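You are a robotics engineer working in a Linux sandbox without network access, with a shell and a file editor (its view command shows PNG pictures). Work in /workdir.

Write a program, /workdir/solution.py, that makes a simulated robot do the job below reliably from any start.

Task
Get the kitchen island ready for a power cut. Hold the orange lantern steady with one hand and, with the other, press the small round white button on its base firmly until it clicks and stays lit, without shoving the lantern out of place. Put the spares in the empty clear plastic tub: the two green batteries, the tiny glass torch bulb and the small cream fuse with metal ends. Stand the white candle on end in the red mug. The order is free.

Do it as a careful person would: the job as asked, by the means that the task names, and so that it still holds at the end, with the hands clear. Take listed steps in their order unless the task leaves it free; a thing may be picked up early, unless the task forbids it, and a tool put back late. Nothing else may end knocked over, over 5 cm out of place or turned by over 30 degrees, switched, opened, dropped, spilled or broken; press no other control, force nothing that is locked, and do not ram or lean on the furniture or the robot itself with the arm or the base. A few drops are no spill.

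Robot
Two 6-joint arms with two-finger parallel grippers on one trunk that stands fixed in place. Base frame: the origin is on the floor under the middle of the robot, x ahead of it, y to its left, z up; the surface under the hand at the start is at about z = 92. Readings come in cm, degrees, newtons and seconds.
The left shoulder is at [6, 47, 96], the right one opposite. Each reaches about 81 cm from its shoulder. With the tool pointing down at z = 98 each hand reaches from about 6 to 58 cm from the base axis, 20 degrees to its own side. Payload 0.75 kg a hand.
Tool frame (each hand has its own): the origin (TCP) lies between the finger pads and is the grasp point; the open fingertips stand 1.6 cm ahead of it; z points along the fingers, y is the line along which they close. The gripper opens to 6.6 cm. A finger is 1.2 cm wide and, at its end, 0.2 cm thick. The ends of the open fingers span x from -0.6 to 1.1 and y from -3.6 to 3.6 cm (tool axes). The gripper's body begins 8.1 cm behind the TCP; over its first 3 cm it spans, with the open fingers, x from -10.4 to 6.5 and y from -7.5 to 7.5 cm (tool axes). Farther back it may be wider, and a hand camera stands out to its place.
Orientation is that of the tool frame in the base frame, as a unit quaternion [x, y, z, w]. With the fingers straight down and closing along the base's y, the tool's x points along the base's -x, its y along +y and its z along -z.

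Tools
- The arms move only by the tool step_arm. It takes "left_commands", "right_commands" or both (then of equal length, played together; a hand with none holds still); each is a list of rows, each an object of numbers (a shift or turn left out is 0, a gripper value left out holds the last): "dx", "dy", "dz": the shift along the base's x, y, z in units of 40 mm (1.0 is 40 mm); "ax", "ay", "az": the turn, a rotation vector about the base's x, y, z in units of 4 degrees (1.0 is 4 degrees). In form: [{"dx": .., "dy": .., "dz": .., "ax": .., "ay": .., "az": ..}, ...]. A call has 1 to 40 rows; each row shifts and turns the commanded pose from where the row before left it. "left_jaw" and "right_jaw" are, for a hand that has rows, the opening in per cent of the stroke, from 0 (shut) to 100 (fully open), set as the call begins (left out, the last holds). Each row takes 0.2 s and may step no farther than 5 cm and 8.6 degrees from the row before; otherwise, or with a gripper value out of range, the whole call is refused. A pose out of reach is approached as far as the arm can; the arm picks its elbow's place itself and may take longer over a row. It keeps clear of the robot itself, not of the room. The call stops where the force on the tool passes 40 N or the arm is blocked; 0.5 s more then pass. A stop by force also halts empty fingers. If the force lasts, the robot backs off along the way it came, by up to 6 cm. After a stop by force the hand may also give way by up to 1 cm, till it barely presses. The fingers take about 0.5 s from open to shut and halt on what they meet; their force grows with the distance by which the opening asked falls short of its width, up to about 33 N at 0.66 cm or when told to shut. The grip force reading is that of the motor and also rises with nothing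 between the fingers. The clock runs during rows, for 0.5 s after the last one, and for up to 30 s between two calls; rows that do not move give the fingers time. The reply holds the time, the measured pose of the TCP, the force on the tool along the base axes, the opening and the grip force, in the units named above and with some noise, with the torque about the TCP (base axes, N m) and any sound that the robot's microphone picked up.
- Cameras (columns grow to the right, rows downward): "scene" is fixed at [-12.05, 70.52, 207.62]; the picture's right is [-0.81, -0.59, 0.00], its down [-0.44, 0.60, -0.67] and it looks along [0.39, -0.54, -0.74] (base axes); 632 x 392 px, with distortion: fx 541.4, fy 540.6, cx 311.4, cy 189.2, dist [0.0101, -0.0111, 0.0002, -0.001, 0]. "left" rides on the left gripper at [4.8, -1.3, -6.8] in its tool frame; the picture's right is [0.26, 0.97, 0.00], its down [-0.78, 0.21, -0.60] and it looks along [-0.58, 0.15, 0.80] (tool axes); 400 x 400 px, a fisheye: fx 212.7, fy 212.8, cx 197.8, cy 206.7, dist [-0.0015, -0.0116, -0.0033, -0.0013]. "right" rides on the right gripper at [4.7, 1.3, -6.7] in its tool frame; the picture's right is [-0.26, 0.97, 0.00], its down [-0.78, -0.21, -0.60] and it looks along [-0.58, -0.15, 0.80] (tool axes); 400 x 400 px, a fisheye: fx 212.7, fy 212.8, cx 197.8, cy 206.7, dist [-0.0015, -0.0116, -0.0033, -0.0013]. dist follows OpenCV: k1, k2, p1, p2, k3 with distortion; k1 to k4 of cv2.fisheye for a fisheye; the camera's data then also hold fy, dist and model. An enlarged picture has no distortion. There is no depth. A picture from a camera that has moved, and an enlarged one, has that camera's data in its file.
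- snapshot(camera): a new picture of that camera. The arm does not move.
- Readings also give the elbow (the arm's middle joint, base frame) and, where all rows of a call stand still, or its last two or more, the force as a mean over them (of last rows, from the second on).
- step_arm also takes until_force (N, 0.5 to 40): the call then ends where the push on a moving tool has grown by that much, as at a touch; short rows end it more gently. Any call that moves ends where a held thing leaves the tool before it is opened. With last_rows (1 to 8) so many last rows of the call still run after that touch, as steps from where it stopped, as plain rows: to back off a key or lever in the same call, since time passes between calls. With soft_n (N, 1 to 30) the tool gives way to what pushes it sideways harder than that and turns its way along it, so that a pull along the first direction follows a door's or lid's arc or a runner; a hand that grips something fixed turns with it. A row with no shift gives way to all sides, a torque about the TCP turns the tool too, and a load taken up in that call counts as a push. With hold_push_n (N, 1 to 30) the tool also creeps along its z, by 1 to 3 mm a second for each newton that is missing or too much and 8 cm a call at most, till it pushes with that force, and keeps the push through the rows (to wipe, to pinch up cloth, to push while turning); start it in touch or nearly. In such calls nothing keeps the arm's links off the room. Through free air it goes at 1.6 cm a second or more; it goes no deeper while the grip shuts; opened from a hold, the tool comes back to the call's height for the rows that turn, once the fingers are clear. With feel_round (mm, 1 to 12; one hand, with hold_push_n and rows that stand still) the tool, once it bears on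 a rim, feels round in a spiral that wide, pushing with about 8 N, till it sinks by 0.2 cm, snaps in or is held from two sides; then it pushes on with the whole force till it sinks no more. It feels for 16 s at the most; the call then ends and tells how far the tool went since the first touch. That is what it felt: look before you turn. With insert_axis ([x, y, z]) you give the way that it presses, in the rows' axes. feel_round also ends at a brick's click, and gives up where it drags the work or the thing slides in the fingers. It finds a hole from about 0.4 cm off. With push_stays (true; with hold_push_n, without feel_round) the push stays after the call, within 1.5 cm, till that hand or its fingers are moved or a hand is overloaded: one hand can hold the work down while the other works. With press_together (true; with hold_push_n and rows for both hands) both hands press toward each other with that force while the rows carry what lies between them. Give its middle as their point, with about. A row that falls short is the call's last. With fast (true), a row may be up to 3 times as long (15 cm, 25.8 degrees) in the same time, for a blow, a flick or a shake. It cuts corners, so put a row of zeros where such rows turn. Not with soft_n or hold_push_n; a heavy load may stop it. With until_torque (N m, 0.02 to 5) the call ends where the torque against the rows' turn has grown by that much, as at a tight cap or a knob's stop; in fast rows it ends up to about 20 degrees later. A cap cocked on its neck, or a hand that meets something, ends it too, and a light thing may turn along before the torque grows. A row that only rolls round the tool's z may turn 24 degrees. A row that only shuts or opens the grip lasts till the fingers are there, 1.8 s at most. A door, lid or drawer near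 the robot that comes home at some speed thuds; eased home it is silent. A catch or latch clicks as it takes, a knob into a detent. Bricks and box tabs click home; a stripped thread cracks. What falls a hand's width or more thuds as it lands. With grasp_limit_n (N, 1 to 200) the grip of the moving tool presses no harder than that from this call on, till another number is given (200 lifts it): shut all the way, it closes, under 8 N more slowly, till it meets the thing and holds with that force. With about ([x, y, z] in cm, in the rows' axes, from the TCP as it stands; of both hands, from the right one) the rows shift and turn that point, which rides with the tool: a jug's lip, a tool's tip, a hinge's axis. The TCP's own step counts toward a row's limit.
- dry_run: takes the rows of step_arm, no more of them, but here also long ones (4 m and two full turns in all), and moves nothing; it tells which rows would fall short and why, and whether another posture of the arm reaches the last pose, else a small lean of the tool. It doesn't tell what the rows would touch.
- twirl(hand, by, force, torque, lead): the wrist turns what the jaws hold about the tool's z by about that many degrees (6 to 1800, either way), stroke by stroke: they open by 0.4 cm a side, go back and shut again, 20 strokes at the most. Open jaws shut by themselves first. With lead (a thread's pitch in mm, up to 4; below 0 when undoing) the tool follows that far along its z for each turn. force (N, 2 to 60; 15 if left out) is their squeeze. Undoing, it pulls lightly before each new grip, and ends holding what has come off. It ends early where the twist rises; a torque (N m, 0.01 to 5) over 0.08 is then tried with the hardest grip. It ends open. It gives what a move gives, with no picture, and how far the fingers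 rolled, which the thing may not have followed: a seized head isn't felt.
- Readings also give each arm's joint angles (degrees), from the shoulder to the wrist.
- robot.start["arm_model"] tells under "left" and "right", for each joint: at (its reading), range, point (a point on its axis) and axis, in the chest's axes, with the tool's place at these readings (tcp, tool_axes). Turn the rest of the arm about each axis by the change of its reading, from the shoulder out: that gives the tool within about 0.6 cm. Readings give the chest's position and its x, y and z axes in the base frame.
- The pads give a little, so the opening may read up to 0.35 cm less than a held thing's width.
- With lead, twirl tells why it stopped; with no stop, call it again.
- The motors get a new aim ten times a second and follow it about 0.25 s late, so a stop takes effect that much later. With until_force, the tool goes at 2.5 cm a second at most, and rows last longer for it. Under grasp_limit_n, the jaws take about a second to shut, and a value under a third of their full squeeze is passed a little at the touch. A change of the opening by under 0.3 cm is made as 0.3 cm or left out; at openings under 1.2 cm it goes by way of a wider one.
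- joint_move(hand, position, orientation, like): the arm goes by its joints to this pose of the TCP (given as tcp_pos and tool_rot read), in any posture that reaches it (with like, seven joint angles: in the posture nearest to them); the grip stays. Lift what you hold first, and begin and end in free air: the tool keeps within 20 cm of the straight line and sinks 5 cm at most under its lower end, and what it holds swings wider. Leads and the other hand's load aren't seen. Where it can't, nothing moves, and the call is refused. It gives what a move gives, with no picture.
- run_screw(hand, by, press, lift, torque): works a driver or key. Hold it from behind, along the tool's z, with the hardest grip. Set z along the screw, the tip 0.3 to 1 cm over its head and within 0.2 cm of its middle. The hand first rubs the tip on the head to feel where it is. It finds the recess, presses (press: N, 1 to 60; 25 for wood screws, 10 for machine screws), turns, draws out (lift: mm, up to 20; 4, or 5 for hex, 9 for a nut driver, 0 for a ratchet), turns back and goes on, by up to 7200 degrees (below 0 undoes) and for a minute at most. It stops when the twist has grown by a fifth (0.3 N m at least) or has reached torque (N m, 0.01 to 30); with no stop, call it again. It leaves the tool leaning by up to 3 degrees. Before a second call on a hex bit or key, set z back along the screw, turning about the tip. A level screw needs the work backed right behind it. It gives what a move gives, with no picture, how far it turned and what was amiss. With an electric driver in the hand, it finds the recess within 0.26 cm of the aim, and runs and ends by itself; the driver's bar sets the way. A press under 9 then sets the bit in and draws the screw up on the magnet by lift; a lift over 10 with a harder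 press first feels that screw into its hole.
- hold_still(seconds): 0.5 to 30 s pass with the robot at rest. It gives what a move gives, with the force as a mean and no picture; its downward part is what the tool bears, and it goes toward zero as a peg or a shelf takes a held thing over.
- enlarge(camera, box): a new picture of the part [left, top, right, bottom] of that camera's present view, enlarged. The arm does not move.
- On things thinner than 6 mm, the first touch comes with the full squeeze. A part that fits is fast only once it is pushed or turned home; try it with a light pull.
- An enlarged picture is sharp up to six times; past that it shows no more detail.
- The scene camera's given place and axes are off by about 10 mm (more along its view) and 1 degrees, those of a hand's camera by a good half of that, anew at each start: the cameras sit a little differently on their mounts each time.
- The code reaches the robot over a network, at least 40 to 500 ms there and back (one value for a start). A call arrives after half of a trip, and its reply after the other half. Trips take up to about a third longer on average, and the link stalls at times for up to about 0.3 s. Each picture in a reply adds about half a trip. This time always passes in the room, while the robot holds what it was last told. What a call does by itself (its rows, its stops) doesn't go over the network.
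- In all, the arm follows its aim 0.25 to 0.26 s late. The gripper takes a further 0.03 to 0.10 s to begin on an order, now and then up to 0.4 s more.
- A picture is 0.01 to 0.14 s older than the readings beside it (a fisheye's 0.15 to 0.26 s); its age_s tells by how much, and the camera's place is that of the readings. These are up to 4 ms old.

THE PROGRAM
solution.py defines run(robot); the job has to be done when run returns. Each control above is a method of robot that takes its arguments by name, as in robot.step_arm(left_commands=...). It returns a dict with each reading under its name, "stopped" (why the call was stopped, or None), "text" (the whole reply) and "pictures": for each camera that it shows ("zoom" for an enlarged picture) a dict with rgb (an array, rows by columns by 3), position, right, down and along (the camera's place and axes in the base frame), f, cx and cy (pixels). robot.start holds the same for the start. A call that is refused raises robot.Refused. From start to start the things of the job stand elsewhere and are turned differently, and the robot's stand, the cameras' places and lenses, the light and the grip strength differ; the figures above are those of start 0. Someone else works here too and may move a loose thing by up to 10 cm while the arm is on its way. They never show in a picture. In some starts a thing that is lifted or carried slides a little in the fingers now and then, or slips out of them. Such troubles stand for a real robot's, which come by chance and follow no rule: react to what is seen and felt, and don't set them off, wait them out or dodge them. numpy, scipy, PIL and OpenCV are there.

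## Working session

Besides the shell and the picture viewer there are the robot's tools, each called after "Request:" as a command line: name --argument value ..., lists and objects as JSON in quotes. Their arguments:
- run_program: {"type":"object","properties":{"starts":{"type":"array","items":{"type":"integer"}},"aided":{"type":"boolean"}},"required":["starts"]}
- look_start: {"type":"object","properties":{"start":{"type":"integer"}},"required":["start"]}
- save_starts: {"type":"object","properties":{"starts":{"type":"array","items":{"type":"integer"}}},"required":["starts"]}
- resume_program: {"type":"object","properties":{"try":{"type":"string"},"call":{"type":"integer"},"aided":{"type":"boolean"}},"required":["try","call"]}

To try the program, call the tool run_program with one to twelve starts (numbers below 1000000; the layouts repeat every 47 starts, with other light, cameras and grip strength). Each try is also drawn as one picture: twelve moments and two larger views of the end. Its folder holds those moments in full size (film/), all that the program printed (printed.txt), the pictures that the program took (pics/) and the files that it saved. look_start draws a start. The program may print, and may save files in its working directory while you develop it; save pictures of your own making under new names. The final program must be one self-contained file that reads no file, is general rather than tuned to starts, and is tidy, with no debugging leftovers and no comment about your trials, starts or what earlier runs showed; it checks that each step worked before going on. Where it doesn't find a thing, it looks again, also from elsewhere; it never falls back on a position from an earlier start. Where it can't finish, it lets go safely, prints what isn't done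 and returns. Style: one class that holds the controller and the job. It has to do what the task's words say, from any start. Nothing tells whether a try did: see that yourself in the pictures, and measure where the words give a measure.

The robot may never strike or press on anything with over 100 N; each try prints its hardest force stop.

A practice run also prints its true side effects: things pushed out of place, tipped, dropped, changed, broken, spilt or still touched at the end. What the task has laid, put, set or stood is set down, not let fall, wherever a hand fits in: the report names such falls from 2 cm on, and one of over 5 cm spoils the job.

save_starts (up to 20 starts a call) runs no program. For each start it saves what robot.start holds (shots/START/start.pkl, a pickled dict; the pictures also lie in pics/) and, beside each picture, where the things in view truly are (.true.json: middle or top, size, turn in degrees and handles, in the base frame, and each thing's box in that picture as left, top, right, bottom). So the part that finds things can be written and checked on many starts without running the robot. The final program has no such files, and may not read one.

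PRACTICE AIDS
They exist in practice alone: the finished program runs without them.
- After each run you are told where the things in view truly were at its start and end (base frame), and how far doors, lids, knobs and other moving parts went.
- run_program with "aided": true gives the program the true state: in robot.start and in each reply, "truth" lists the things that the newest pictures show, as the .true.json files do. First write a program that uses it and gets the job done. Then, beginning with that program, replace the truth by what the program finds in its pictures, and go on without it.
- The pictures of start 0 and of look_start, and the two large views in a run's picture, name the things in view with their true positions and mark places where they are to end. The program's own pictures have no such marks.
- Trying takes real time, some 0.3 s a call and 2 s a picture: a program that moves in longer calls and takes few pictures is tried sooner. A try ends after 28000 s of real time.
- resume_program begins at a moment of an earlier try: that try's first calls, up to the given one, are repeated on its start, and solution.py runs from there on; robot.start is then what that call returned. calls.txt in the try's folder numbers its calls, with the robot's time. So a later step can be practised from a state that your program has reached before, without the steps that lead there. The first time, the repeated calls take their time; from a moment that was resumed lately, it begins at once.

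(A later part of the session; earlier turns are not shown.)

```bash
cd /workdir && cat src/80_lantern.py src/90_main.py src/99_run.py
```

```text
    # -- the lantern

    def plan_press(self, lantern, count=30000):
        """The cheapest way to hold the lantern, at some pose, with one hand and press its button with the other."""
        others = self.standing([self.known("lantern")]) + [MAST]
        body, plans = thing_solids(lantern), []
        for presser in self.arms:
            holder = self.other(presser)
            tcp, tool, cost = presses(lantern, self.random, count)
            way, reach = self.reach_costs(presser, tcp, tool, 5 * heading(lantern.yaw - 90), strength=6)
            solids = others + [eased(part, on(lantern, BUTTON)) for part in body]
            cost = self.with_gaps(presser, way, cost + reach, solids, 0, most=count // 6)
            best = cost.argmin()
            if np.isfinite(cost[best]):
                presser_solids = [solid for q in way[[0, -1], best] for solid in arm_solids(presser, q)]
                holds = self.rate_grasps(holder, lantern, others + body + presser_solids,
                                         strength=3, count=count // 3 + 3000, lifting=False)
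                if len(holds.cost):
                    hold = among(holds, holds.cost.argmin())
                    plans.append(SimpleNamespace(presser=presser, tool=tool[best], posture=way[-1, best],
                                                 grasp=hold, cost=cost[best] + hold.cost))
        return cheapest(plans)

    def plan_shift(self, lantern, goal):
        """The cheapest clear way for the lantern to a pose: the poses along it, where it may rest, and its lift.

        It needs no lift for a turn, which can take it a little way too.
        """
        solids = self.standing([lantern]) + [lambda p: p[..., 0] - self.edge + 8]
        shift, swing, plans = goal.centre - lantern.centre, wrap(goal.yaw - lantern.yaw), []
        for swing in (swing, swing - 360 * np.sign(swing))[:1 + (abs(swing) > 100)]:
            share = np.linspace(0, 1, int(max(length(shift), abs(swing) / 6)) + 2)
            centres, yaws = lantern.centre + share[:, None] * shift, lantern.yaw + share * swing
            rooms = {lift: room_for("lantern", centres + 0.8 * lift * UP, about(2, yaws), solids) for lift in (0, 2, 7)}
            needed, slides = min(1.0, rooms[0][0] - 0.2, rooms[0][-1] - 0.2), length(shift) < 0.8 + abs(swing) / 40
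            plans += [SimpleNamespace(centres=centres, yaws=yaws, rests=rooms[0] > needed, lift=lift,
                                      cost=abs(swing) / 90 + 0.8 * length(shift) + 1.5 * lift)
                      for lift in rooms if rooms[lift].min() > needed and (lift or slides)]
        return cheapest(plans)

    def pressing_pose(self, lantern):
        """The pose, as near to its own as may be, at which the lantern can be held and its button reached."""
        plan = self.plan_press(lantern)
        best, least = lantern, plan.cost - 5 + 3 * self.misses if plan else np.inf
        distances = np.r_[np.zeros(40), np.sort(self.random.uniform(1, 22, 1200))]
        yaws = np.r_[np.linspace(0, 360, 40, endpoint=False), self.random.uniform(0, 360, 1200)]
        shifts = distances[:, None] * heading(self.random.uniform(0, 360, len(yaws)))
        centres = (self.lantern_place or lantern).centre + shifts
        reaches = np.array([length(centres + 10 * heading(yaws - 90) - arm.shoulder) for arm in self.arms])
        holds = np.array([length(centres - arm.shoulder) for arm in self.arms[::-1]])
        room = room_for("lantern", centres, about(2, yaws), self.standing([lantern]))
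        likely = (room > 1) & (centres[:, 0] > self.edge + 6.5) & ((reaches < 76) & (holds < 74)).any(0)
        for i in np.flatnonzero(likely):
            if 0.8 * distances[i] + 3 > least:
                break
            goal = make_thing("lantern", centres[i], yaws[i])
            shift = self.plan_shift(lantern, goal)
            plan = shift and shift.cost + 2.5 < least and self.plan_press(goal, 2400)
            if plan and plan.cost + shift.cost + 1 < least:
                cost = plan.cost + shift.cost + self.toil(lantern, shift)
                best, least = (goal, cost) if cost < least else (best, least)
        return best

    def toil(self, lantern, shift):
        """What the strokes cost that take the lantern all along a way. It is infinite if the arms cannot do so."""
        first, total = 0, 0.0
        while first < len(shift.yaws) - 1:
            stroke = cheapest(self.plan_stroke(arm, lantern, shift, first) for arm in self.arms)
            if stroke is None or total > 15:
                return np.inf
            first, total = stroke.last, total + 0.15 * stroke.cost * (stroke.last - first)
        return total

    def plan_stroke(self, arm, lantern, shift, first=0):
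        """The grasp with which an arm takes the lantern farthest and most easily along its way, from a step on."""
        solids, count = self.solids(arm, [lantern]), len(shift.yaws)
        start = make_thing("lantern", shift.centres[first], shift.yaws[first])
        grasp = self.rate_grasps(arm, start, solids + thing_solids(start), count=2500)
        q, going = grasp.way[:, 0], np.arange(len(grasp.cost))
        strain, costs = np.zeros(len(going)), np.full((count, len(going)), np.inf)
        for step in range(first, count):
            facing = about(2, shift.yaws[step])
            tcp, tool = shift.centres[step] + grasp.tcp[going] @ facing.T, facing @ grasp.tool[going]
            lifted, down, away = (self.solve(arm, tcp + offset, tool, np.sign(q[:, 4]))
                                  for offset in (shift.lift * UP, 0, grasp.back[going] @ facing.T))
            able = (comfort(arm, lifted) > 0) & (lifted[:, 2] - arm.crook > 34) & (np.abs(lifted - q).max(1) < 25)
            able[able] = self.gap(arm, lifted[able], solids, GRIPS["lantern"][1]) > 1.5
            strain[going] = np.maximum(strain[going], np.exp((62 + 25 * (shift.lift > 0) - lifted[:, 2]) / 12))
            if shift.rests[step] and step > first:
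                ends = going[able & (np.minimum(comfort(arm, down), comfort(arm, away)) > 0)]
                costs[step, ends] = (5 + grasp.cost + 6 * grasp.tool[:, 2, 1] ** 2 + strain)[ends] / (step - first)
            q, going = lifted[able], going[able]
        costs[-1] *= 0.7
        if not np.isfinite(costs).any():
            return None
        last, best = np.unravel_index(costs.argmin(), costs.shape)
        return SimpleNamespace(arm=arm, grasp=among(grasp, best), last=last, cost=costs[last, best])

    def see_lantern(self):
        """Follows the lantern with the scene camera. Its score tells how well it shows."""
        lantern = self.obtain("lantern")
        view = self.overview(lantern)
        found = settle(settle(lantern, [view], 1.5, self.random), [view], 0.5, self.random)
        anew = self.detect("lantern", [view], lantern.centre, without=[lantern])
        if anew and anew.score > found.score + 0.07:
            found = anew
        if found.score > ENOUGH["lantern"]:
            lantern.centre, lantern.yaw = found.centre, found.yaw
        lantern.score = found.score
        return lantern

    def take_handle(self, arm, lantern, grasp):
        """Grips the lantern's handle, and gives the lantern's pose as that hand sees it."""
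        planned = lantern.centre
        self.approach(arm, lantern, grasp)
        if length(self.see_lantern().centre - planned) > 1.5:
            raise Setback("the lantern has been moved")
        seen = settle(lantern, [self.glance(arm)], 0.5, self.random, free_height=True)
        if max(lantern.score, 1.4 * seen.score) < ENOUGH["lantern"]:
            raise Setback("the lantern does not show where it was")
        if length(seen.centre - lantern.centre) > 1.3:
            seen = lantern
        self.lantern_place = self.lantern_place or make_thing("lantern", lantern.centre, lantern.yaw)
        self.close_in(arm, seen, grasp)
        self.grip(arm, lantern, grasp)
        return seen

    def move_lantern(self, goal, within):
        """Brings the lantern by its handle to within some cm of a pose, in as many strokes as it takes."""
        for strokes in range(8):
            lantern = self.see_lantern()
            apart, askew = length(goal.centre - lantern.centre), abs(wrap(goal.yaw - lantern.yaw))
            if apart < within + 0.15 * strokes and askew < 10 + strokes:
                return lantern
            shift = self.plan_shift(lantern, goal)
            stroke = shift and cheapest(self.plan_stroke(arm, lantern, shift) for arm in self.arms)
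            if stroke:
                self.stroke(lantern, shift, stroke)
            elif apart < 3:     # too far away to be lifted, it may yet be turned nearly where it stands
                goal = make_thing("lantern", 0.75 * goal.centre + 0.25 * lantern.centre, goal.yaw)
            else:
                raise Setback("there is no way to move the lantern")
        raise Setback("the lantern does not come to its place")

    def stroke(self, lantern, shift, stroke):
        """Takes up most of the lantern's weight, moves it some steps along its way and lets go of it."""
        arm, steps = stroke.arm, slice(stroke.last + 1)
        lever = about(2, self.take_handle(arm, lantern, stroke.grasp).yaw) @ stroke.grasp.tcp
        (tcp, tool), turns = self.pose(arm), about(2, shift.yaws[steps] - shift.yaws[0])
        tcps = tcp - lever + turns @ lever + shift.centres[steps] - shift.centres[0] + shift.lift * UP
        self.bear(arm, RELIEF * UP, self.joints(arm))
        if shift.lift:
            self.glide(arm, tcps[0], tool, pace=0.4)
        path = self.solve(arm, tcps, turns @ tool, np.sign(self.joints(arm)[4]))
        self.drive(arm, path[1:], pace=0.4 if shift.lift else 0.9)
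        if shift.lift:
            self.glide(arm, tcps[-1] + (1.2 - shift.lift) * UP, turns[-1] @ tool, within=0.3, pace=0.4)
        self.check_grip(arm)
        self.let_go_of_handle(arm)
        self.park(arm)

    def let_go_of_handle(self, arm):
        """Rests the lantern on the worktop where it is and takes the hand away."""
        grasp, (tcp, tool) = arm.held.grasp, self.pose(arm)
        rest = np.r_[tcp[:2], self.pose(arm, arm.held.posture)[0][2]]
        if tcp[2] > rest[2] + 0.3:
            self.drive(arm, self.line(arm, self.joints(arm), rest, tool), pace=0.4)
        self.bear(arm, np.zeros(3), self.joints(arm))
        tcp, tool = self.pose(arm)
        arm.way_out = tcp + tool @ grasp.tool.T @ grasp.back, tool
        self.release(arm, GRIPS["lantern"][1])
        self.withdraw(arm)

    def find_button(self, arm, lantern, tool):
        """Brings a shut hand close before the button, locating that from two views on the way."""
        button, views = make_thing("button", lantern.centre, lantern.yaw), []
        inward = heading(lantern.yaw + 90)
        for back, spread in ((2.2, 0.9), (1.5, 0.5)):
            views.append(self.glance(arm))
            button = settle(button, views, spread, self.random, free_height=True)
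            if button.score < ENOUGH["button"]:
                raise Setback("the button does not show")
            tcp = on(button, BUTTON) - touch_points(tool, inward)
            arm.way_out = tcp - 5 * inward, tool
            self.glide(arm, tcp - back * inward, tool, within=0.25)
        return tcp, inward

    def push_button(self, arm, tcp, inward):
        """Feeds a fingertip forward until the button clicks, presses it home and eases off again."""
        tool, holder = self.pose(arm)[1], self.other(arm)
        for back in (1.0, 0.5):
            self.drive(arm, self.line(arm, self.joints(arm), tcp - back * inward, tool), pace=0.5)
        pushed, gained, deepest, steps = 0.0, 1.0, 1.4, 30
        while steps and (self.clicked or pushed < 24):
            q, (here, facing) = self.joints(arm), self.pose(arm)
            depth = (here - tcp) @ inward
            aside = here - tcp - depth * inward
            if length(aside) > 0.8 or depth > deepest:
                break
            step = self.solve(arm, here - 0.4 * aside + 0.2 * (gained > 0.06) * inward, facing, np.sign(q[4])) - q
            if gained <= 0.06:
                step, pushed = step + joint_torques(arm, q, 2 * inward) / STIFFNESS, pushed + 2
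            if pushed > 10 and not self.clicked:
                self.bear(holder, holder.burden - 2 * UP, holder.held.posture)
            self.shift_aim(arm, arm.aim + step)
            gained, steps = (self.pose(arm)[0] - here) @ inward, steps - 1
            if self.clicked:
                deepest, steps = min(deepest, depth + gained + 0.3), min(steps, 3)
        self.shift_aim(arm, self.aim_for(arm, self.joints(arm)))

    def light_lantern(self):
        """Holds the lantern down by its handle and presses its button with the other hand."""
        if self.clicked:
            return
        lantern = self.move_lantern(self.pressing_pose(self.see_lantern()), within=1.6)
        plan = self.plan_press(lantern)
        if plan is None:
            raise Setback("the hands cannot reach both handle and button")
        presser, holder = plan.presser, self.other(plan.presser)
        self.set_jaw(presser, 0)
        self.take_handle(holder, lantern, plan.grasp)
        self.misses += 1
        self.travel(presser, plan.posture)
        self.bear(holder, -12 * UP, holder.held.posture)
        self.push_button(presser, *self.find_button(presser, lantern, plan.tool))
        self.withdraw(presser)
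        self.let_go_of_handle(holder)
        if not self.clicked:
            raise Setback("the button did not click")

    def restore_lantern(self):
        """Puts the lantern back as it stood, if it had to be turned or moved."""
        if self.lantern_place:
            self.move_lantern(self.lantern_place, within=1.0)

    # -- the job as a whole

    def recover(self):
        """Brings the hands clear of the things and the empty ones to rest, and looks for things that have moved."""
        self.call("hold_still", seconds=1.0)
        for arm in sorted(self.arms, key=lambda arm: arm.held is not None):
            self.check_grip(arm)
            if self.holds_lantern(arm):
                self.let_go_of_handle(arm)
            self.withdraw(arm)
        for arm in self.arms:
            self.park(arm)
        self.review()

    def attempt(self, step, *arguments, tries=7):
        """Carries out a step, afresh after each setback, and tells whether it worked."""
        for _ in range(tries):
            try:
                if self.things:
                    self.recover()
                step(*arguments)
                return True
            except Exception as trouble:
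                self.report(trouble)
        return False

    def report(self, trouble):
        print(f"Setback: {trouble}.")

    def run(self):
        """Does the whole job, comes back once to the steps that failed, and prints what is not done."""
        steps = {"put the fuse in the tub": (self.deliver, "fuse", "tub"),
                 "put the bulb in the tub": (self.deliver, "bulb", "tub"),
                 "put one battery in the tub": (self.deliver, "battery", "tub"),
                 "put the other battery in the tub": (self.deliver, "battery", "tub", 2),
                 "stand the candle in the mug": (self.deliver, "candle", "mug"),
                 "light the lantern": (self.light_lantern,)}
        undone = list(steps)
        if self.attempt(self.survey, tries=3):
            for name in 2 * undone:
                if name in undone and self.attempt(*steps[name]):
                    undone.remove(name)
                elif name in undone and not self.attempt(self.unload):
                    break
            if not self.attempt(self.restore_lantern, tries=12):
                undone.append("put the lantern back as it stood")
            if not self.attempt(self.unload, tries=12):
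                undone.append("clear the hands")
        print("Not done: " + "; ".join(undone) + "." if undone else "The job is done.")


def run(robot):
    PowerCutJob(robot).run()
```

```bash
cd /workdir && cat dev/show.sh; for r in runs/028_*; do echo == $r; grep -i -E "setback|trouble|Traceback|Error|done" $r/log.txt | cut -c1-200 | head -12; done
```

```text
#!/bin/bash
# brief view of runs
for d in runs/$1*; do echo == $d; grep -E "SETBACK|ABORTED|Traceback|Error|STOPPED|REFUSED|SOUND|Not done|is done|real time|NONE|shows_inside.*False|pressing_pose|plan_stroke|plan_press${2:+|$2}" $d/log.txt | cut -c1-${3:-150}; done
== runs/028_start188
  63    128s SETBACK the bulb does not show where it was
 171    324s SETBACK the candle does not show where it was
The job is done.
== runs/028_start196
 173    322s SETBACK the mug does not show where it was
The job is done.
== runs/028_start197
The job is done.
== runs/028_start198
The job is done.
== runs/028_start199
The job is done.
== runs/028_start201
 161    316s SETBACK the candle has slipped out of the right hand
The job is done.
== runs/028_start202
  41     92s SETBACK the tub does not show where it was
The job is done.
== runs/028_start203
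The job is done.
== runs/028_start204
  65    128s SETBACK the bulb does not show where it was
 149    276s SETBACK the battery comes to rest too high
The job is done.
== runs/028_start205
The job is done.
== runs/028_start206
The job is done.
== runs/028_start207
 308    567s SETBACK the right arm was stopped: stopped in row 3 (right hand): the force on the tool passed its limit at 40 N (the readings are from after the stop); the commanded pose is now the meas
The job is done.
```

Request:
run_program --starts '[208,209,210,211,212,213,214,215,216,217,218,219]' --aided true

```text
start 208: the program ran to its end; ended at 531 s after 255 calls; force stops 0; side effects: none; picture: runs/029_start208/film.png
truly, at the start (base frame, cm): wind-up lantern middle [56.8, 4.1, 105.4], turned -120.0 degrees; lantern switch middle [51.3, 7.2, 96.5], slid to -0.0 (shut 0.0, open 0.4); torch battery middle [53.2, 35.9, 95.0], turned -124.0 degrees; food tub middle [59.0, 24.0, 95.5], turned -6.0 degrees; torch battery middle [56.3, 44.5, 95.0], turned 59.0 degrees; torch bulb middle [41.6, 7.2, 92.6], turned -114.0 degrees; cartridge fuse middle [42.4, 27.7, 92.7], turned -94.0 degrees; household candle middle [43.4, -15.8, 93.0], turned 162.0 degrees; red mug middle [58.6, -19.6, 96.5], turned -45.0 degrees; lantern crank middle [52.4, -3.6, 95.5], turned to 0.0 degrees (shut 0.0, open 360.0)
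truly, at the end (base frame, cm): wind-up lantern middle [57.1, 3.8, 105.4], turned -124.0 degrees; lantern switch middle [51.8, 7.4, 96.5], slid to -0.0 (shut 0.0, open 0.4); torch battery middle [56.9, 23.8, 95.4], turned -145.0 degrees; food tub middle [59.2, 23.9, 95.5], turned -6.0 degrees; torch battery middle [61.4, 25.3, 95.4], turned 31.0 degrees; cartridge fuse middle [61.3, 21.4, 93.1], turned -99.0 degrees; household candle middle [58.4, -19.9, 100.6], turned -103.0 degrees; red mug middle [58.6, -19.6, 96.5], turned -45.0 degrees
truly, parts that move: lantern switch slides from 0 (shut) to 4 (open) mm: -0 at the start, -0 to 4 on the way, -0 at the end; lantern crank turns from 0 (shut) to 360 (open) degrees: 0 at the start, 0 to 0 on the way, 0 at the end; island bowl cupboard right drawer slides from 0 (shut) to 300 (open) mm: 0 at the start, 0 to 0 on the way, 0 at the end; island gadget cupboard right drawer slides from 0 (shut) to 300 (open) mm: 0 at the start, 0 to 0 on the way, 0 at the end; island gadget cupboard left drawer slides from 0 (shut) to 300 (open) mm: 0 at the start, 0 to 0 on the way, 0 at the end

start 209: the program ran to its end; ended at 550 s after 290 calls; force stops 0; side effects: none; picture: runs/029_start209/film.png
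truly, at the start (base frame, cm): wind-up lantern middle [53.4, -14.8, 105.4], turned -4.0 degrees; lantern switch middle [53.0, -21.1, 96.5], slid to -0.0 (shut 0.0, open 0.4); torch battery middle [37.4, 13.6, 95.0], turned -105.0 degrees; food tub middle [56.4, 8.6, 95.5], turned -88.0 degrees; torch battery middle [58.2, 27.0, 95.0], turned 84.0 degrees; torch bulb middle [38.6, -4.0, 92.6], turned 132.0 degrees; cartridge fuse middle [43.7, 4.9, 92.7], turned 58.0 degrees; household candle middle [41.6, -34.8, 93.0], turned 158.0 degrees; red mug middle [54.1, -33.1, 96.5], turned 156.0 degrees; sugar cane stick middle [64.2, 43.0, 93.4], turned -175.0 degrees
truly, at the end (base frame, cm): wind-up lantern middle [53.4, -14.7, 105.4], turned -5.0 degrees; lantern switch middle [52.8, -21.0, 96.5], slid to -0.0 (shut 0.0, open 0.4); torch battery middle [54.0, 7.3, 95.4], turned -103.0 degrees; food tub middle [56.3, 8.8, 95.5], turned -88.0 degrees; torch battery middle [54.1, 12.2, 95.4], turned 84.0 degrees; torch bulb middle [60.8, 6.2, 93.0], turned 101.0 degrees; cartridge fuse middle [58.8, 8.4, 93.1], turned 93.0 degrees; household candle middle [55.9, -33.3, 100.6], turned -103.0 degrees; red mug middle [54.1, -33.1, 96.5], turned 156.0 degrees
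truly, parts that move: lantern switch slides from 0 (shut) to 4 (open) mm: -0 at the start, -0 to 4 on the way, -0 at the end; island bowl cupboard left drawer slides from 0 (shut) to 300 (open) mm: 0 at the start, 0 to 0 on the way, 0 at the end; cane mill crank turns from 0 (shut) to 360 (open) degrees: -0 at the start, -0 to -0 on the way, -0 at the end; island bowl cupboard right drawer slides from 0 (shut) to 300 (open) mm: 0 at the start, 0 to 0 on the way, 0 at the end; lantern crank turns from 0 (shut) to 360 (open) degrees: 0 at the start, 0 to 0 on the way, -0 at the end; island gadget cupboard left drawer slides from 0 (shut) to 300 (open) mm: 0 at the start, 0 to 0 on the way, 0 at the end; island gadget cupboard right drawer slides from 0 (shut) to 300 (open) mm: 0 at the start, 0 to 0 on the way, 0 at the end

start 210: the program ran to its end; ended at 627 s after 341 calls; force stops 0; side effects: none; picture: runs/029_start210/film.png
truly, at the start (base frame, cm): wind-up lantern middle [48.4, -12.6, 105.4], turned 66.0 degrees; lantern switch middle [54.2, -15.2, 96.5], slid to -0.0 (shut 0.0, open 0.4); torch battery middle [39.5, 25.5, 95.0], turned -57.0 degrees; food tub middle [48.1, 8.5, 95.5], turned 165.0 degrees; torch battery middle [53.1, 23.7, 95.0], turned 25.0 degrees; torch bulb middle [33.0, 0.8, 92.6], turned 20.0 degrees; cartridge fuse middle [36.1, 16.9, 92.7], turned -143.0 degrees; household candle middle [37.5, -16.9, 93.0], turned 0.0 degrees; red mug middle [49.1, -38.5, 96.5], turned 63.0 degrees; lantern crank middle [52.1, -4.5, 95.5], turned to 0.0 degrees (shut 0.0, open 360.0); juice glass middle [62.0, -28.0, 96.8], turned 90.0 degrees; fried plantain piece middle [67.6, -48.4, 93.9], turned 90.0 degrees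; fried plantain piece middle [67.6, -43.6, 93.9], turned 90.0 degrees; island gadget cupboard right drawer middle [46.8, -61.6, 76.8], slid to 0.0 (shut 0.0, open 30.0)
truly, at the end (base frame, cm): wind-up lantern middle [48.1, -12.2, 105.4], turned 71.0 degrees; lantern switch middle [54.1, -14.3, 96.5], slid to -0.0 (shut 0.0, open 0.4); torch battery middle [51.8, 10.1, 95.4], turned -116.0 degrees; food tub middle [48.2, 8.6, 95.5], turned 165.0 degrees; torch battery middle [47.8, 9.8, 95.4], turned 52.0 degrees; cartridge fuse middle [46.1, 6.9, 93.1], turned -130.0 degrees; household candle middle [48.6, -40.1, 100.6], turned 16.0 degrees; red mug middle [49.1, -38.5, 96.5], turned 63.0 degrees; sugar cane stick middle [59.2, 48.0, 93.4], turned -176.0 degrees
truly, parts that move: lantern switch slides from 0 (shut) to 4 (open) mm: -0 at the start, -0 to 4 on the way, -0 at the end; lantern crank turns from 0 (shut) to 360 (open) degrees: 0 at the start, 0 to 0 on the way, 0 at the end; island gadget cupboard right drawer slides from 0 (shut) to 300 (open) mm: 0 at the start, 0 to 0 on the way, 0 at the end; cane mill crank turns from 0 (shut) to 360 (open) degrees: -0 at the start, -0 to -0 on the way, -0 at the end; island gadget cupboard left drawer slides from 0 (shut) to 300 (open) mm: 0 at the start, 0 to 0 on the way, 0 at the end; island bowl cupboard right drawer slides from 0 (shut) to 300 (open) mm: 0 at the start, 0 to 0 on the way, 0 at the end; citrus press lever turns from 0 (shut) to 80 (open) degrees: -0 at the start, -0 to -0 on the way, -0 at the end

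start 211: the program ran to its end; ended at 441 s after 255 calls; force stops 0; side effects: none; picture: runs/029_start211/film.png
truly, at the start (base frame, cm): wind-up lantern middle [49.7, -10.5, 105.4], turned -1.0 degrees; lantern switch middle [49.6, -16.8, 96.5], slid to -0.0 (shut 0.0, open 0.4); torch battery middle [39.6, 26.6, 95.0], turned -117.0 degrees; food tub middle [52.7, 4.2, 95.5], turned 166.0 degrees; torch battery middle [52.4, 27.4, 95.0], turned 9.0 degrees; torch bulb middle [36.3, -1.6, 92.6], turned 175.0 degrees; cartridge fuse middle [55.8, 20.7, 92.7], turned -83.0 degrees; household candle middle [50.0, -27.5, 93.0], turned 91.0 degrees; red mug middle [46.4, -37.8, 96.5], turned 41.0 degrees; sugar cane stick middle [64.2, 53.0, 93.4], turned -176.0 degrees
truly, at the end (base frame, cm): wind-up lantern middle [49.6, -10.5, 105.4], turned -1.0 degrees; lantern switch middle [49.5, -16.9, 96.5], slid to -0.0 (shut 0.0, open 0.4); torch battery middle [50.9, 5.7, 95.4], turned -172.0 degrees; food tub middle [52.6, 4.6, 95.5], turned 163.0 degrees; household candle middle [45.1, -39.2, 100.6], turned -109.0 degrees; red mug middle [46.4, -37.9, 96.5], turned 40.0 degrees
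truly, parts that move: lantern switch slides from 0 (shut) to 4 (open) mm: -0 at the start, -0 to 4 on the way, -0 at the end; lantern crank turns from 0 (shut) to 360 (open) degrees: 0 at the start, -0.1 to 0 on the way, -0.1 at the end; island gadget cupboard right drawer slides from 0 (shut) to 300 (open) mm: 0 at the start, 0 to 0 on the way, 0 at the end; island gadget cupboard left drawer slides from 0 (shut) to 300 (open) mm: 0 at the start, 0 to 0 on the way, 0 at the end; island bowl cupboard right drawer slides from 0 (shut) to 300 (open) mm: 0 at the start, 0 to 0 on the way, 0 at the end

start 212: the program ran to its end; ended at 734 s after 312 calls; force stops 0; side effects: none; picture: runs/029_start212/film.png
truly, at the start (base frame, cm): wind-up lantern middle [48.2, -18.6, 105.4], turned 106.0 degrees; lantern switch middle [54.3, -16.8, 96.5], slid to -0.0 (shut 0.0, open 0.4); torch battery middle [33.8, 1.3, 95.0], turned 75.0 degrees; food tub middle [49.8, 0.3, 95.5], turned 119.0 degrees; torch battery middle [45.3, 24.6, 95.0], turned 26.0 degrees; torch bulb middle [38.6, 6.3, 92.6], turned 142.0 degrees; cartridge fuse middle [32.5, -9.3, 92.7], turned 89.0 degrees; household candle middle [37.0, -22.2, 93.0], turned -175.0 degrees; red mug middle [44.0, -49.1, 96.5], turned 180.0 degrees; lantern crank middle [45.8, -10.0, 95.5], turned to 0.0 degrees (shut 0.0, open 360.0); sugar cane stick middle [59.2, 38.0, 93.4], turned -175.0 degrees; juice glass middle [63.0, -15.0, 96.8], turned 90.0 degrees; sugar cane stick middle [62.8, 38.0, 93.4], turned -4.0 degrees; juice glass middle [65.0, 60.0, 96.8], turned 90.0 degrees
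truly, at the end (base frame, cm): wind-up lantern middle [47.7, -18.0, 105.4], turned 110.0 degrees; lantern switch middle [53.6, -15.9, 96.5], slid to -0.0 (shut 0.0, open 0.4); torch battery middle [52.5, -1.9, 95.4], turned 28.0 degrees; food tub middle [49.8, 0.3, 95.5], turned 119.0 degrees; torch battery middle [47.0, 2.0, 95.8], turned 54.0 degrees; cartridge fuse middle [50.7, 1.5, 93.1], turned 112.0 degrees; household candle middle [46.0, -50.9, 100.6], turned -156.0 degrees; red mug middle [44.0, -49.1, 96.5], turned 180.0 degrees; sugar cane stick middle [59.2, 38.0, 93.4], turned -175.0 degrees
truly, parts that move: lantern switch slides from 0 (shut) to 4 (open) mm: -0 at the start, -0 to 4 on the way, -0 at the end; lantern crank turns from 0 (shut) to 360 (open) degrees: 0 at the start, 0 to 0 on the way, -0 at the end; island bowl cupboard left drawer slides from 0 (shut) to 300 (open) mm: 0 at the start, 0 to 0 on the way, 0 at the end; cane mill crank turns from 0 (shut) to 360 (open) degrees: -0 at the start, -0 to -0 on the way, -0 at the end; island bowl cupboard right drawer slides from 0 (shut) to 300 (open) mm: 0 at the start, 0 to 0 on the way, 0 at the end; island gadget cupboard left drawer slides from 0 (shut) to 300 (open) mm: 0 at the start, 0 to 0 on the way, 0 at the end; citrus press lever turns from 0 (shut) to 80 (open) degrees: -0 at the start, -0 to -0 on the way, -0 at the end

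start 213: the program ran to its end; ended at 504 s after 280 calls; force stops 0; side effects: none; picture: runs/029_start213/film.png
truly, at the start (base frame, cm): wind-up lantern middle [46.8, -8.3, 105.4], turned -148.0 degrees; lantern switch middle [43.4, -2.9, 96.5], slid to -0.0 (shut 0.0, open 0.4); torch battery middle [38.5, 13.6, 95.0], turned -134.0 degrees; food tub middle [52.3, 14.1, 95.5], turned -97.0 degrees; torch battery middle [45.1, 34.2, 95.0], turned 65.0 degrees; torch bulb middle [50.6, 3.0, 92.6], turned -1.0 degrees; cartridge fuse middle [32.8, 26.3, 92.7], turned 177.0 degrees; household candle middle [33.4, -16.8, 93.0], turned -169.0 degrees; red mug middle [43.8, -41.4, 96.5], turned -23.0 degrees; lantern crank middle [39.3, -13.1, 95.5], turned to 0.0 degrees (shut 0.0, open 360.0); juice glass middle [62.0, -28.0, 96.8], turned 90.0 degrees; fried plantain piece middle [67.6, -48.4, 93.9], turned 90.0 degrees; fried plantain piece middle [67.6, -43.6, 93.9], turned 90.0 degrees; island gadget cupboard right drawer middle [46.8, -61.6, 76.8], slid to 0.0 (shut 0.0, open 30.0)
truly, at the end (base frame, cm): wind-up lantern middle [47.0, -8.5, 105.4], turned -148.0 degrees; lantern switch middle [43.7, -3.1, 96.5], slid to -0.0 (shut 0.0, open 0.4); torch battery middle [50.7, 11.1, 95.4], turned 117.0 degrees; food tub middle [52.3, 13.9, 95.5], turned -97.0 degrees; torch battery middle [49.9, 15.5, 95.4], turned -20.0 degrees; torch bulb middle [55.8, 14.1, 93.0], turned 9.0 degrees; cartridge fuse middle [54.2, 14.1, 93.1], turned -175.0 degrees; household candle middle [42.0, -41.0, 100.6], turned -152.0 degrees; red mug middle [43.8, -41.4, 96.5], turned -23.0 degrees; lantern crank middle [39.4, -13.2, 95.5], turned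 to 0.0 degrees (shut 0.0, open 360.0)
truly, parts that move: lantern switch slides from 0 (shut) to 4 (open) mm: -0 at the start, -0 to 4 on the way, -0 at the end; lantern crank turns from 0 (shut) to 360 (open) degrees: 0 at the start, 0 to 0 on the way, 0 at the end; island gadget cupboard right drawer slides from 0 (shut) to 300 (open) mm: 0 at the start, 0 to 0 on the way, 0 at the end; island bowl cupboard left drawer slides from 0 (shut) to 300 (open) mm: 0 at the start, 0 to 0 on the way, 0 at the end; cane mill crank turns from 0 (shut) to 360 (open) degrees: -0 at the start, -0 to -0 on the way, -0 at the end; island gadget cupboard left drawer slides from 0 (shut) to 300 (open) mm: 0 at the start, 0 to 0 on the way, 0 at the end; island bowl cupboard right drawer slides from 0 (shut) to 300 (open) mm: 0 at the start, 0 to 0 on the way, 0 at the end

start 214: the program ran to its end; ended at 802 s after 357 calls; force stops 0; side effects: none; picture: runs/029_start214/film.png
truly, at the start (base frame, cm): wind-up lantern middle [52.1, -21.4, 105.4], turned 98.0 degrees; lantern switch middle [58.4, -20.5, 96.5], slid to -0.0 (shut 0.0, open 0.4); torch battery middle [40.1, 7.0, 95.0], turned 87.0 degrees; food tub middle [55.4, -1.2, 95.5], turned -19.0 degrees; torch battery middle [48.8, 31.9, 95.0], turned 83.0 degrees; torch bulb middle [41.4, -4.5, 92.6], turned -72.0 degrees; cartridge fuse middle [50.2, 9.6, 92.7], turned -103.0 degrees; household candle middle [38.8, -35.3, 93.0], turned 165.0 degrees; red mug middle [50.1, -36.5, 96.5], turned -153.0 degrees; lantern crank middle [50.8, -12.6, 95.5], turned to 0.0 degrees (shut 0.0, open 360.0); sugar cane stick middle [64.2, 43.0, 93.4], turned -176.0 degrees
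truly, at the end (base frame, cm): wind-up lantern middle [52.1, -21.7, 105.4], turned 99.0 degrees; lantern switch middle [58.4, -20.7, 96.5], slid to -0.0 (shut 0.0, open 0.4); torch battery middle [53.1, -3.4, 95.4], turned 130.0 degrees; food tub middle [55.6, -1.3, 95.5], turned -18.0 degrees; torch battery middle [53.3, 0.3, 95.4], turned 50.0 degrees; cartridge fuse middle [57.5, -3.7, 93.1], turned 95.0 degrees; household candle middle [50.9, -36.1, 100.6], turned -103.0 degrees; red mug middle [50.1, -36.5, 96.5], turned -153.0 degrees
truly, parts that move: lantern switch slides from 0 (shut) to 4 (open) mm: -0 at the start, -0 to 4 on the way, -0 at the end; lantern crank turns from 0 (shut) to 360 (open) degrees: 0 at the start, -0.3 to 0 on the way, -0.3 at the end; island bowl cupboard left drawer slides from 0 (shut) to 300 (open) mm: 0 at the start, 0 to 0 on the way, 0 at the end; cane mill crank turns from 0 (shut) to 360 (open) degrees: -0 at the start, -0 to -0 on the way, -0 at the end; island bowl cupboard right drawer slides from 0 (shut) to 300 (open) mm: 0 at the start, 0 to 0 on the way, 0 at the end; island gadget cupboard left drawer slides from 0 (shut) to 300 (open) mm: 0 at the start, 0 to 0 on the way, 0 at the end

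start 215: the program ran to its end; ended at 595 s after 297 calls; force stops 0; side effects: none; picture: runs/029_start215/film.png
truly, at the start (base frame, cm): wind-up lantern middle [53.0, -18.4, 105.4], turned 172.0 degrees; lantern switch middle [53.9, -12.1, 96.5], slid to -0.0 (shut 0.0, open 0.4); torch battery middle [43.8, 28.9, 95.0], turned -108.0 degrees; food tub middle [53.2, 3.9, 95.5], turned 101.0 degrees; torch battery middle [58.4, 31.1, 95.0], turned 34.0 degrees; torch bulb middle [40.3, 4.1, 92.6], turned -173.0 degrees; cartridge fuse middle [37.9, 11.7, 92.7], turned 164.0 degrees; household candle middle [39.9, -34.9, 93.0], turned -37.0 degrees; red mug middle [56.4, -33.7, 96.5], turned 106.0 degrees; lantern crank middle [44.2, -17.1, 95.5], turned to 0.0 degrees (shut 0.0, open 360.0)
truly, at the end (base frame, cm): wind-up lantern middle [52.9, -18.8, 105.4], turned 171.0 degrees; lantern switch middle [53.9, -12.5, 96.5], slid to -0.0 (shut 0.0, open 0.4); torch battery middle [56.0, 3.6, 95.4], turned -130.0 degrees; food tub middle [53.4, 3.9, 95.5], turned 100.0 degrees; torch battery middle [51.6, 4.4, 95.4], turned 13.0 degrees; cartridge fuse middle [49.3, 1.5, 93.1], turned 11.0 degrees; household candle middle [57.3, -35.4, 100.6], turned -23.0 degrees; red mug middle [56.4, -33.7, 96.5], turned 106.0 degrees; lantern crank middle [44.1, -17.3, 95.5], turned to 0.0 degrees (shut 0.0, open 360.0)
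truly, parts that move: lantern switch slides from 0 (shut) to 4 (open) mm: -0 at the start, -0 to 4 on the way, -0 at the end; lantern crank turns from 0 (shut) to 360 (open) degrees: 0 at the start, 0 to 0 on the way, 0 at the end; island bowl cupboard left drawer slides from 0 (shut) to 300 (open) mm: 0 at the start, 0 to 0 on the way, 0 at the end; cane mill crank turns from 0 (shut) to 360 (open) degrees: -0 at the start, -0 to -0 on the way, -0 at the end; island bowl cupboard right drawer slides from 0 (shut) to 300 (open) mm: 0 at the start, 0 to 0 on the way, 0 at the end; island gadget cupboard left drawer slides from 0 (shut) to 300 (open) mm: 0 at the start, 0 to 0 on the way, 0 at the end

start 216: the program ran to its end; ended at 470 s after 268 calls; force stops 0; side effects: none; picture: runs/029_start216/film.png
truly, at the start (base frame, cm): wind-up lantern middle [48.6, -10.5, 105.4], turned -177.0 degrees; lantern switch middle [48.3, -4.2, 96.5], slid to -0.0 (shut 0.0, open 0.4); torch battery middle [36.9, 39.1, 95.0], turned -169.0 degrees; food tub middle [49.7, 20.5, 95.5], turned -177.0 degrees; torch battery middle [54.0, 31.2, 95.0], turned -139.0 degrees; torch bulb middle [47.1, 11.2, 92.6], turned -51.0 degrees; cartridge fuse middle [31.4, 24.4, 92.7], turned -152.0 degrees; household candle middle [34.2, -6.7, 93.0], turned 164.0 degrees; red mug middle [44.9, -33.2, 96.5], turned 9.0 degrees; lantern crank middle [39.7, -10.9, 95.5], turned to 0.0 degrees (shut 0.0, open 360.0); island gadget cupboard right drawer middle [46.8, -51.7, 76.8], slid to 0.0 (shut 0.0, open 30.0); coconut piece middle [63.7, 19.3, 93.1], turned 96.0 degrees; juice glass middle [63.0, 5.0, 96.8], turned 90.0 degrees; coconut piece middle [63.7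, 24.7, 93.1], turned 105.0 degrees; fried plantain piece middle [67.6, -38.4, 93.9], turned 90.0 degrees
truly, at the end (base frame, cm): wind-up lantern middle [48.6, -10.5, 105.4], turned -177.0 degrees; lantern switch middle [48.3, -4.2, 96.5], slid to -0.0 (shut 0.0, open 0.4); torch battery middle [46.7, 21.2, 95.4], turned 105.0 degrees; food tub middle [49.8, 20.5, 95.5], turned -177.0 degrees; torch battery middle [49.9, 17.4, 95.4], turned -172.0 degrees; torch bulb middle [53.9, 21.9, 93.0], turned 29.0 degrees; cartridge fuse middle [51.6, 22.9, 93.1], turned -158.0 degrees; household candle middle [43.3, -33.6, 100.6], turned -145.0 degrees; red mug middle [44.9, -33.2, 96.5], turned 8.0 degrees; juice glass middle [62.0, 40.0, 96.8], turned 90.0 degrees
truly, parts that move: lantern switch slides from 0 (shut) to 4 (open) mm: -0 at the start, -0 to 4 on the way, -0 at the end; lantern crank turns from 0 (shut) to 360 (open) degrees: 0 at the start, 0 to 0 on the way, -0 at the end; island gadget cupboard right drawer slides from 0 (shut) to 300 (open) mm: 0 at the start, 0 to 0 on the way, 0 at the end; island gadget cupboard left drawer slides from 0 (shut) to 300 (open) mm: 0 at the start, 0 to 0 on the way, 0 at the end; island bowl cupboard right drawer slides from 0 (shut) to 300 (open) mm: 0 at the start, 0 to 0 on the way, 0 at the end

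start 217: the program ran to its end; ended at 378 s after 231 calls; force stops 0; side effects: none; picture: runs/029_start217/film.png
truly, at the start (base frame, cm): wind-up lantern middle [62.1, -1.6, 105.4], turned -35.0 degrees; lantern switch middle [58.4, -6.8, 96.5], slid to -0.0 (shut 0.0, open 0.4); torch battery middle [60.5, 31.7, 95.0], turned -155.0 degrees; food tub middle [65.0, 19.8, 95.5], turned -89.0 degrees; torch battery middle [54.2, 30.9, 95.0], turned -57.0 degrees; torch bulb middle [46.4, 17.7, 92.6], turned -55.0 degrees; cartridge fuse middle [47.4, 10.0, 92.7], turned 64.0 degrees; household candle middle [52.2, -24.9, 93.0], turned 20.0 degrees; red mug middle [58.8, -43.6, 96.5], turned -72.0 degrees
truly, at the end (base frame, cm): wind-up lantern middle [62.2, -1.3, 105.4], turned -35.0 degrees; lantern switch middle [58.5, -6.5, 96.5], slid to -0.0 (shut 0.0, open 0.4); torch battery middle [64.6, 23.1, 95.4], turned -142.0 degrees; food tub middle [64.9, 20.3, 95.5], turned -91.0 degrees; torch battery middle [62.1, 19.3, 95.4], turned -119.0 degrees; torch bulb middle [68.6, 19.9, 93.0], turned -106.0 degrees; household candle middle [58.6, -41.9, 100.6], turned -10.0 degrees; red mug middle [58.8, -43.6, 96.5], turned -72.0 degrees
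truly, parts that move: lantern switch slides from 0 (shut) to 4 (open) mm: -0 at the start, -0 to 4 on the way, -0 at the end; lantern crank turns from 0 (shut) to 360 (open) degrees: 0 at the start, 0 to 0.1 on the way, 0.1 at the end; island bowl cupboard right drawer slides from 0 (shut) to 300 (open) mm: 0 at the start, 0 to 0 on the way, 0 at the end; island gadget cupboard right drawer slides from 0 (shut) to 300 (open) mm: 0 at the start, 0 to 0 on the way, 0 at the end; island gadget cupboard left drawer slides from 0 (shut) to 300 (open) mm: 0 at the start, 0 to 0 on the way, 0 at the end

start 218: the program ran to its end; ended at 603 s after 283 calls; force stops 0; side effects: none; picture: runs/029_start218/film.png
truly, at the start (base frame, cm): wind-up lantern middle [48.8, -20.5, 105.4], turned 146.0 degrees; lantern switch middle [52.3, -15.2, 96.5], slid to -0.0 (shut 0.0, open 0.4); torch battery middle [44.0, 34.4, 95.0], turned 81.0 degrees; food tub middle [51.3, 9.1, 95.5], turned -15.0 degrees; torch battery middle [47.3, 25.1, 95.0], turned 71.0 degrees; torch bulb middle [33.3, 18.4, 92.6], turned 113.0 degrees; cartridge fuse middle [40.8, 8.7, 92.7], turned -11.0 degrees; household candle middle [37.3, -16.3, 93.0], turned 174.0 degrees; red mug middle [52.5, -44.3, 96.5], turned 102.0 degrees; sugar cane stick middle [59.2, 48.0, 93.4], turned -175.0 degrees; sugar cane stick middle [62.8, 48.0, 93.4], turned -4.0 degrees; juice glass middle [62.0, 30.0, 96.8], turned 90.0 degrees; sugar cane stick middle [66.8, 48.0, 93.4], turned -4.0 degrees
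truly, at the end (base frame, cm): wind-up lantern middle [48.6, -20.3, 105.4], turned 146.0 degrees; lantern switch middle [52.1, -15.1, 96.5], slid to -0.0 (shut 0.0, open 0.4); torch battery middle [54.5, 6.9, 95.4], turned 48.0 degrees; food tub middle [51.5, 9.1, 95.5], turned -15.0 degrees; torch battery middle [51.1, 6.7, 95.4], turned 44.0 degrees; household candle middle [52.6, -46.5, 100.6], turned -127.0 degrees; red mug middle [52.5, -44.3, 96.5], turned 102.0 degrees; lantern crank middle [41.2, -15.4, 95.5], turned to 0.1 degrees (shut 0.0, open 360.0); sugar cane stick middle [59.2, 48.0, 93.4], turned -175.0 degrees
truly, parts that move: lantern switch slides from 0 (shut) to 4 (open) mm: -0 at the start, -0 to 4 on the way, -0 at the end; lantern crank turns from 0 (shut) to 360 (open) degrees: 0 at the start, 0 to 0.1 on the way, 0.1 at the end; island bowl cupboard right drawer slides from 0 (shut) to 300 (open) mm: 0 at the start, 0 to 0 on the way, 0 at the end; island gadget cupboard left drawer slides from 0 (shut) to 300 (open) mm: 0 at the start, 0 to 0 on the way, 0 at the end

start 219: the program ran to its end; ended at 489 s after 281 calls; force stops 0; side effects: none; picture: runs/029_start219/film.png
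truly, at the start (base frame, cm): wind-up lantern middle [56.4, -5.0, 105.4], turned -174.0 degrees; lantern switch middle [55.7, 1.3, 96.5], slid to -0.0 (shut 0.0, open 0.4); torch battery middle [40.4, 18.9, 95.0], turned 153.0 degrees; food tub middle [53.7, 9.9, 95.5], turned 11.0 degrees; torch battery middle [59.6, 22.9, 95.0], turned 133.0 degrees; torch bulb middle [43.9, 3.3, 92.6], turned -73.0 degrees; cartridge fuse middle [37.7, 32.1, 92.7], turned -153.0 degrees; household candle middle [41.2, -13.9, 93.0], turned -60.0 degrees; red mug middle [48.9, -33.5, 96.5], turned 54.0 degrees; lantern crank middle [47.6, -5.9, 95.5], turned to 0.0 degrees (shut 0.0, open 360.0)
truly, at the end (base frame, cm): wind-up lantern middle [56.4, -4.9, 105.4], turned -173.0 degrees; lantern switch middle [55.6, 1.4, 96.5], slid to -0.0 (shut 0.0, open 0.4); torch battery middle [54.7, 7.5, 95.4], turned 154.0 degrees; food tub middle [54.1, 9.7, 95.5], turned 14.0 degrees; torch battery middle [52.7, 10.2, 95.4], turned 98.0 degrees; torch bulb middle [57.1, 6.6, 93.0], turned -85.0 degrees; cartridge fuse middle [57.3, 8.9, 93.1], turned -140.0 degrees; household candle middle [48.4, -33.9, 100.6], turned -157.0 degrees; red mug middle [48.9, -33.5, 96.5], turned 54.0 degrees
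truly, parts that move: lantern switch slides from 0 (shut) to 4 (open) mm: -0 at the start, -0 to 4 on the way, -0 at the end; lantern crank turns from 0 (shut) to 360 (open) degrees: 0 at the start, 0 to 0 on the way, -0 at the end; island bowl cupboard right drawer slides from 0 (shut) to 300 (open) mm: 0 at the start, 0 to 0 on the way, 0 at the end; island gadget cupboard left drawer slides from 0 (shut) to 300 (open) mm: 0 at the start, 0 to 0 on the way, 0 at the end
```

```bash
cd /workdir && python3 dev/verdict.py 029 2>&1 | tail -40; for r in runs/029_*; do echo == $r; grep -i -E "setback|trouble|Traceback|Error|done|SOUND" $r/log.txt | cut -c1-160 | head -12; done; cat dev/verdict.py
```

```text
029_start208 end 530 | fuse [ 2.3 -2.3] z1.1 @530 | bulb [ 3.  -0.7] z1.0 @468
029_start209 end 549 | fuse [0.5 2.5] z1.1 @549 | bulb [2.8 4.4] z1.0 @549
029_start210 end 627 | fuse [1.6 2.2] z1.1 @627 | bulb [-2.7  1.2] z1.0 @498
029_start211 end 440 | fuse [-2.2 -1.9] z1.1 @365 | bulb [-3.8  0.7] z1.0 @365
029_start212 end 733 | fuse [ 0.6 -1.4] z1.1 @733 | bulb [ 4.7 -1.5] z1.0 @370
029_start213 end 504 | fuse [-0.4  1.9] z1.1 @504 | bulb [-0.6  3.4] z1.0 @504
029_start214 end 801 | fuse [ 2.5 -1.7] z1.1 @801 | bulb [3.2 2.6] z0.9 @714
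029_start215 end 594 | fuse [-1.7  4.5] z1.1 @594 | bulb [-2.9 -4.6] z0.9 @332
029_start216 end 470 | fuse [-1.9 -2.3] z1.1 @470 | bulb [-4.2 -1.2] z1.0 @470
029_start217 end 378 | fuse [2.4 2. ] z1.1 @321 | bulb [0.3 3.7] z1.0 @378
029_start218 end 602 | fuse [0.7 0.9] z1.1 @505 | bulb [3.6 3.8] z0.9 @505
029_start219 end 489 | fuse [ 2.9 -1.6] z1.1 @489 | bulb [ 2.2 -3.7] z1.0 @489
== runs/029_start208
   SOUND 230 heard click
The job is done.
== runs/029_start209
   SOUND 238 heard click
The job is done.
== runs/029_start210
 170    298s SETBACK the right arm has no clear way
 172    304s SETBACK the right arm has no clear way
   SOUND 273 heard click
The job is done.
== runs/029_start211
 107    197s SETBACK the battery comes to rest too high
   SOUND 229 heard click
The job is done.
== runs/029_start212
 150    355s SETBACK the candle does not show where it was
 162    383s SETBACK the candle does not show where it was
   SOUND 265 heard click
The job is done.
== runs/029_start213
  88    162s SETBACK no bulb is to be seen
   SOUND 257 heard click
The job is done.
== runs/029_start214
  38    100s SETBACK the fuse has slipped out of the right hand
  54    152s SETBACK the fuse does not show where it was
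  95    247s SETBACK the bulb does not show where it was
 134    337s SETBACK the battery does not show where it was
   SOUND 288 heard click
The job is done.
== runs/029_start215
  57    137s SETBACK the bulb does not show where it was
  76    179s SETBACK the tub does not show where it was
   SOUND 250 heard click
The job is done.
== runs/029_start216
 110    205s SETBACK the battery does not show where it was
   SOUND 242 heard click
The job is done.
== runs/029_start217
   SOUND 205 heard click
The job is done.
== runs/029_start218
  91    198s SETBACK the tub does not show where it was
 150    319s SETBACK the candle does not show where it was
   SOUND 238 heard click
The job is done.
== runs/029_start219
   SOUND 233 heard click
The job is done.
import sys,pickle,glob,numpy as np
for run in sorted(sum([glob.glob('/workdir/runs/'+a+'*') for a in sys.argv[1:]],[])):
    log=pickle.load(open(run+'/log.pkl','rb')); last={}; t=0
    for i,(m,k,r) in enumerate(log):
        t=r.get('time',t)
        if r.get('pictures'):
            for x in r.get('truth',[]): last[x['name']]=(x,t)
    tub=last['food tub'][0]; a=np.radians(tub['yaw']); R=np.array([[np.cos(a),-np.sin(a)],[np.sin(a),np.cos(a)]]); out=run.split('/')[-1]+f' end {t:.0f}'
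    for n in('cartridge fuse','torch bulb'):
        x,tt=last[n]; d=(np.array(x['centre'][:2])-tub['centre'][:2])@R; out+=f' | {n[-4:]} {d.round(1)} z{x["centre"][2]-92:.1f} @{tt:.0f}'
    print(out)
```

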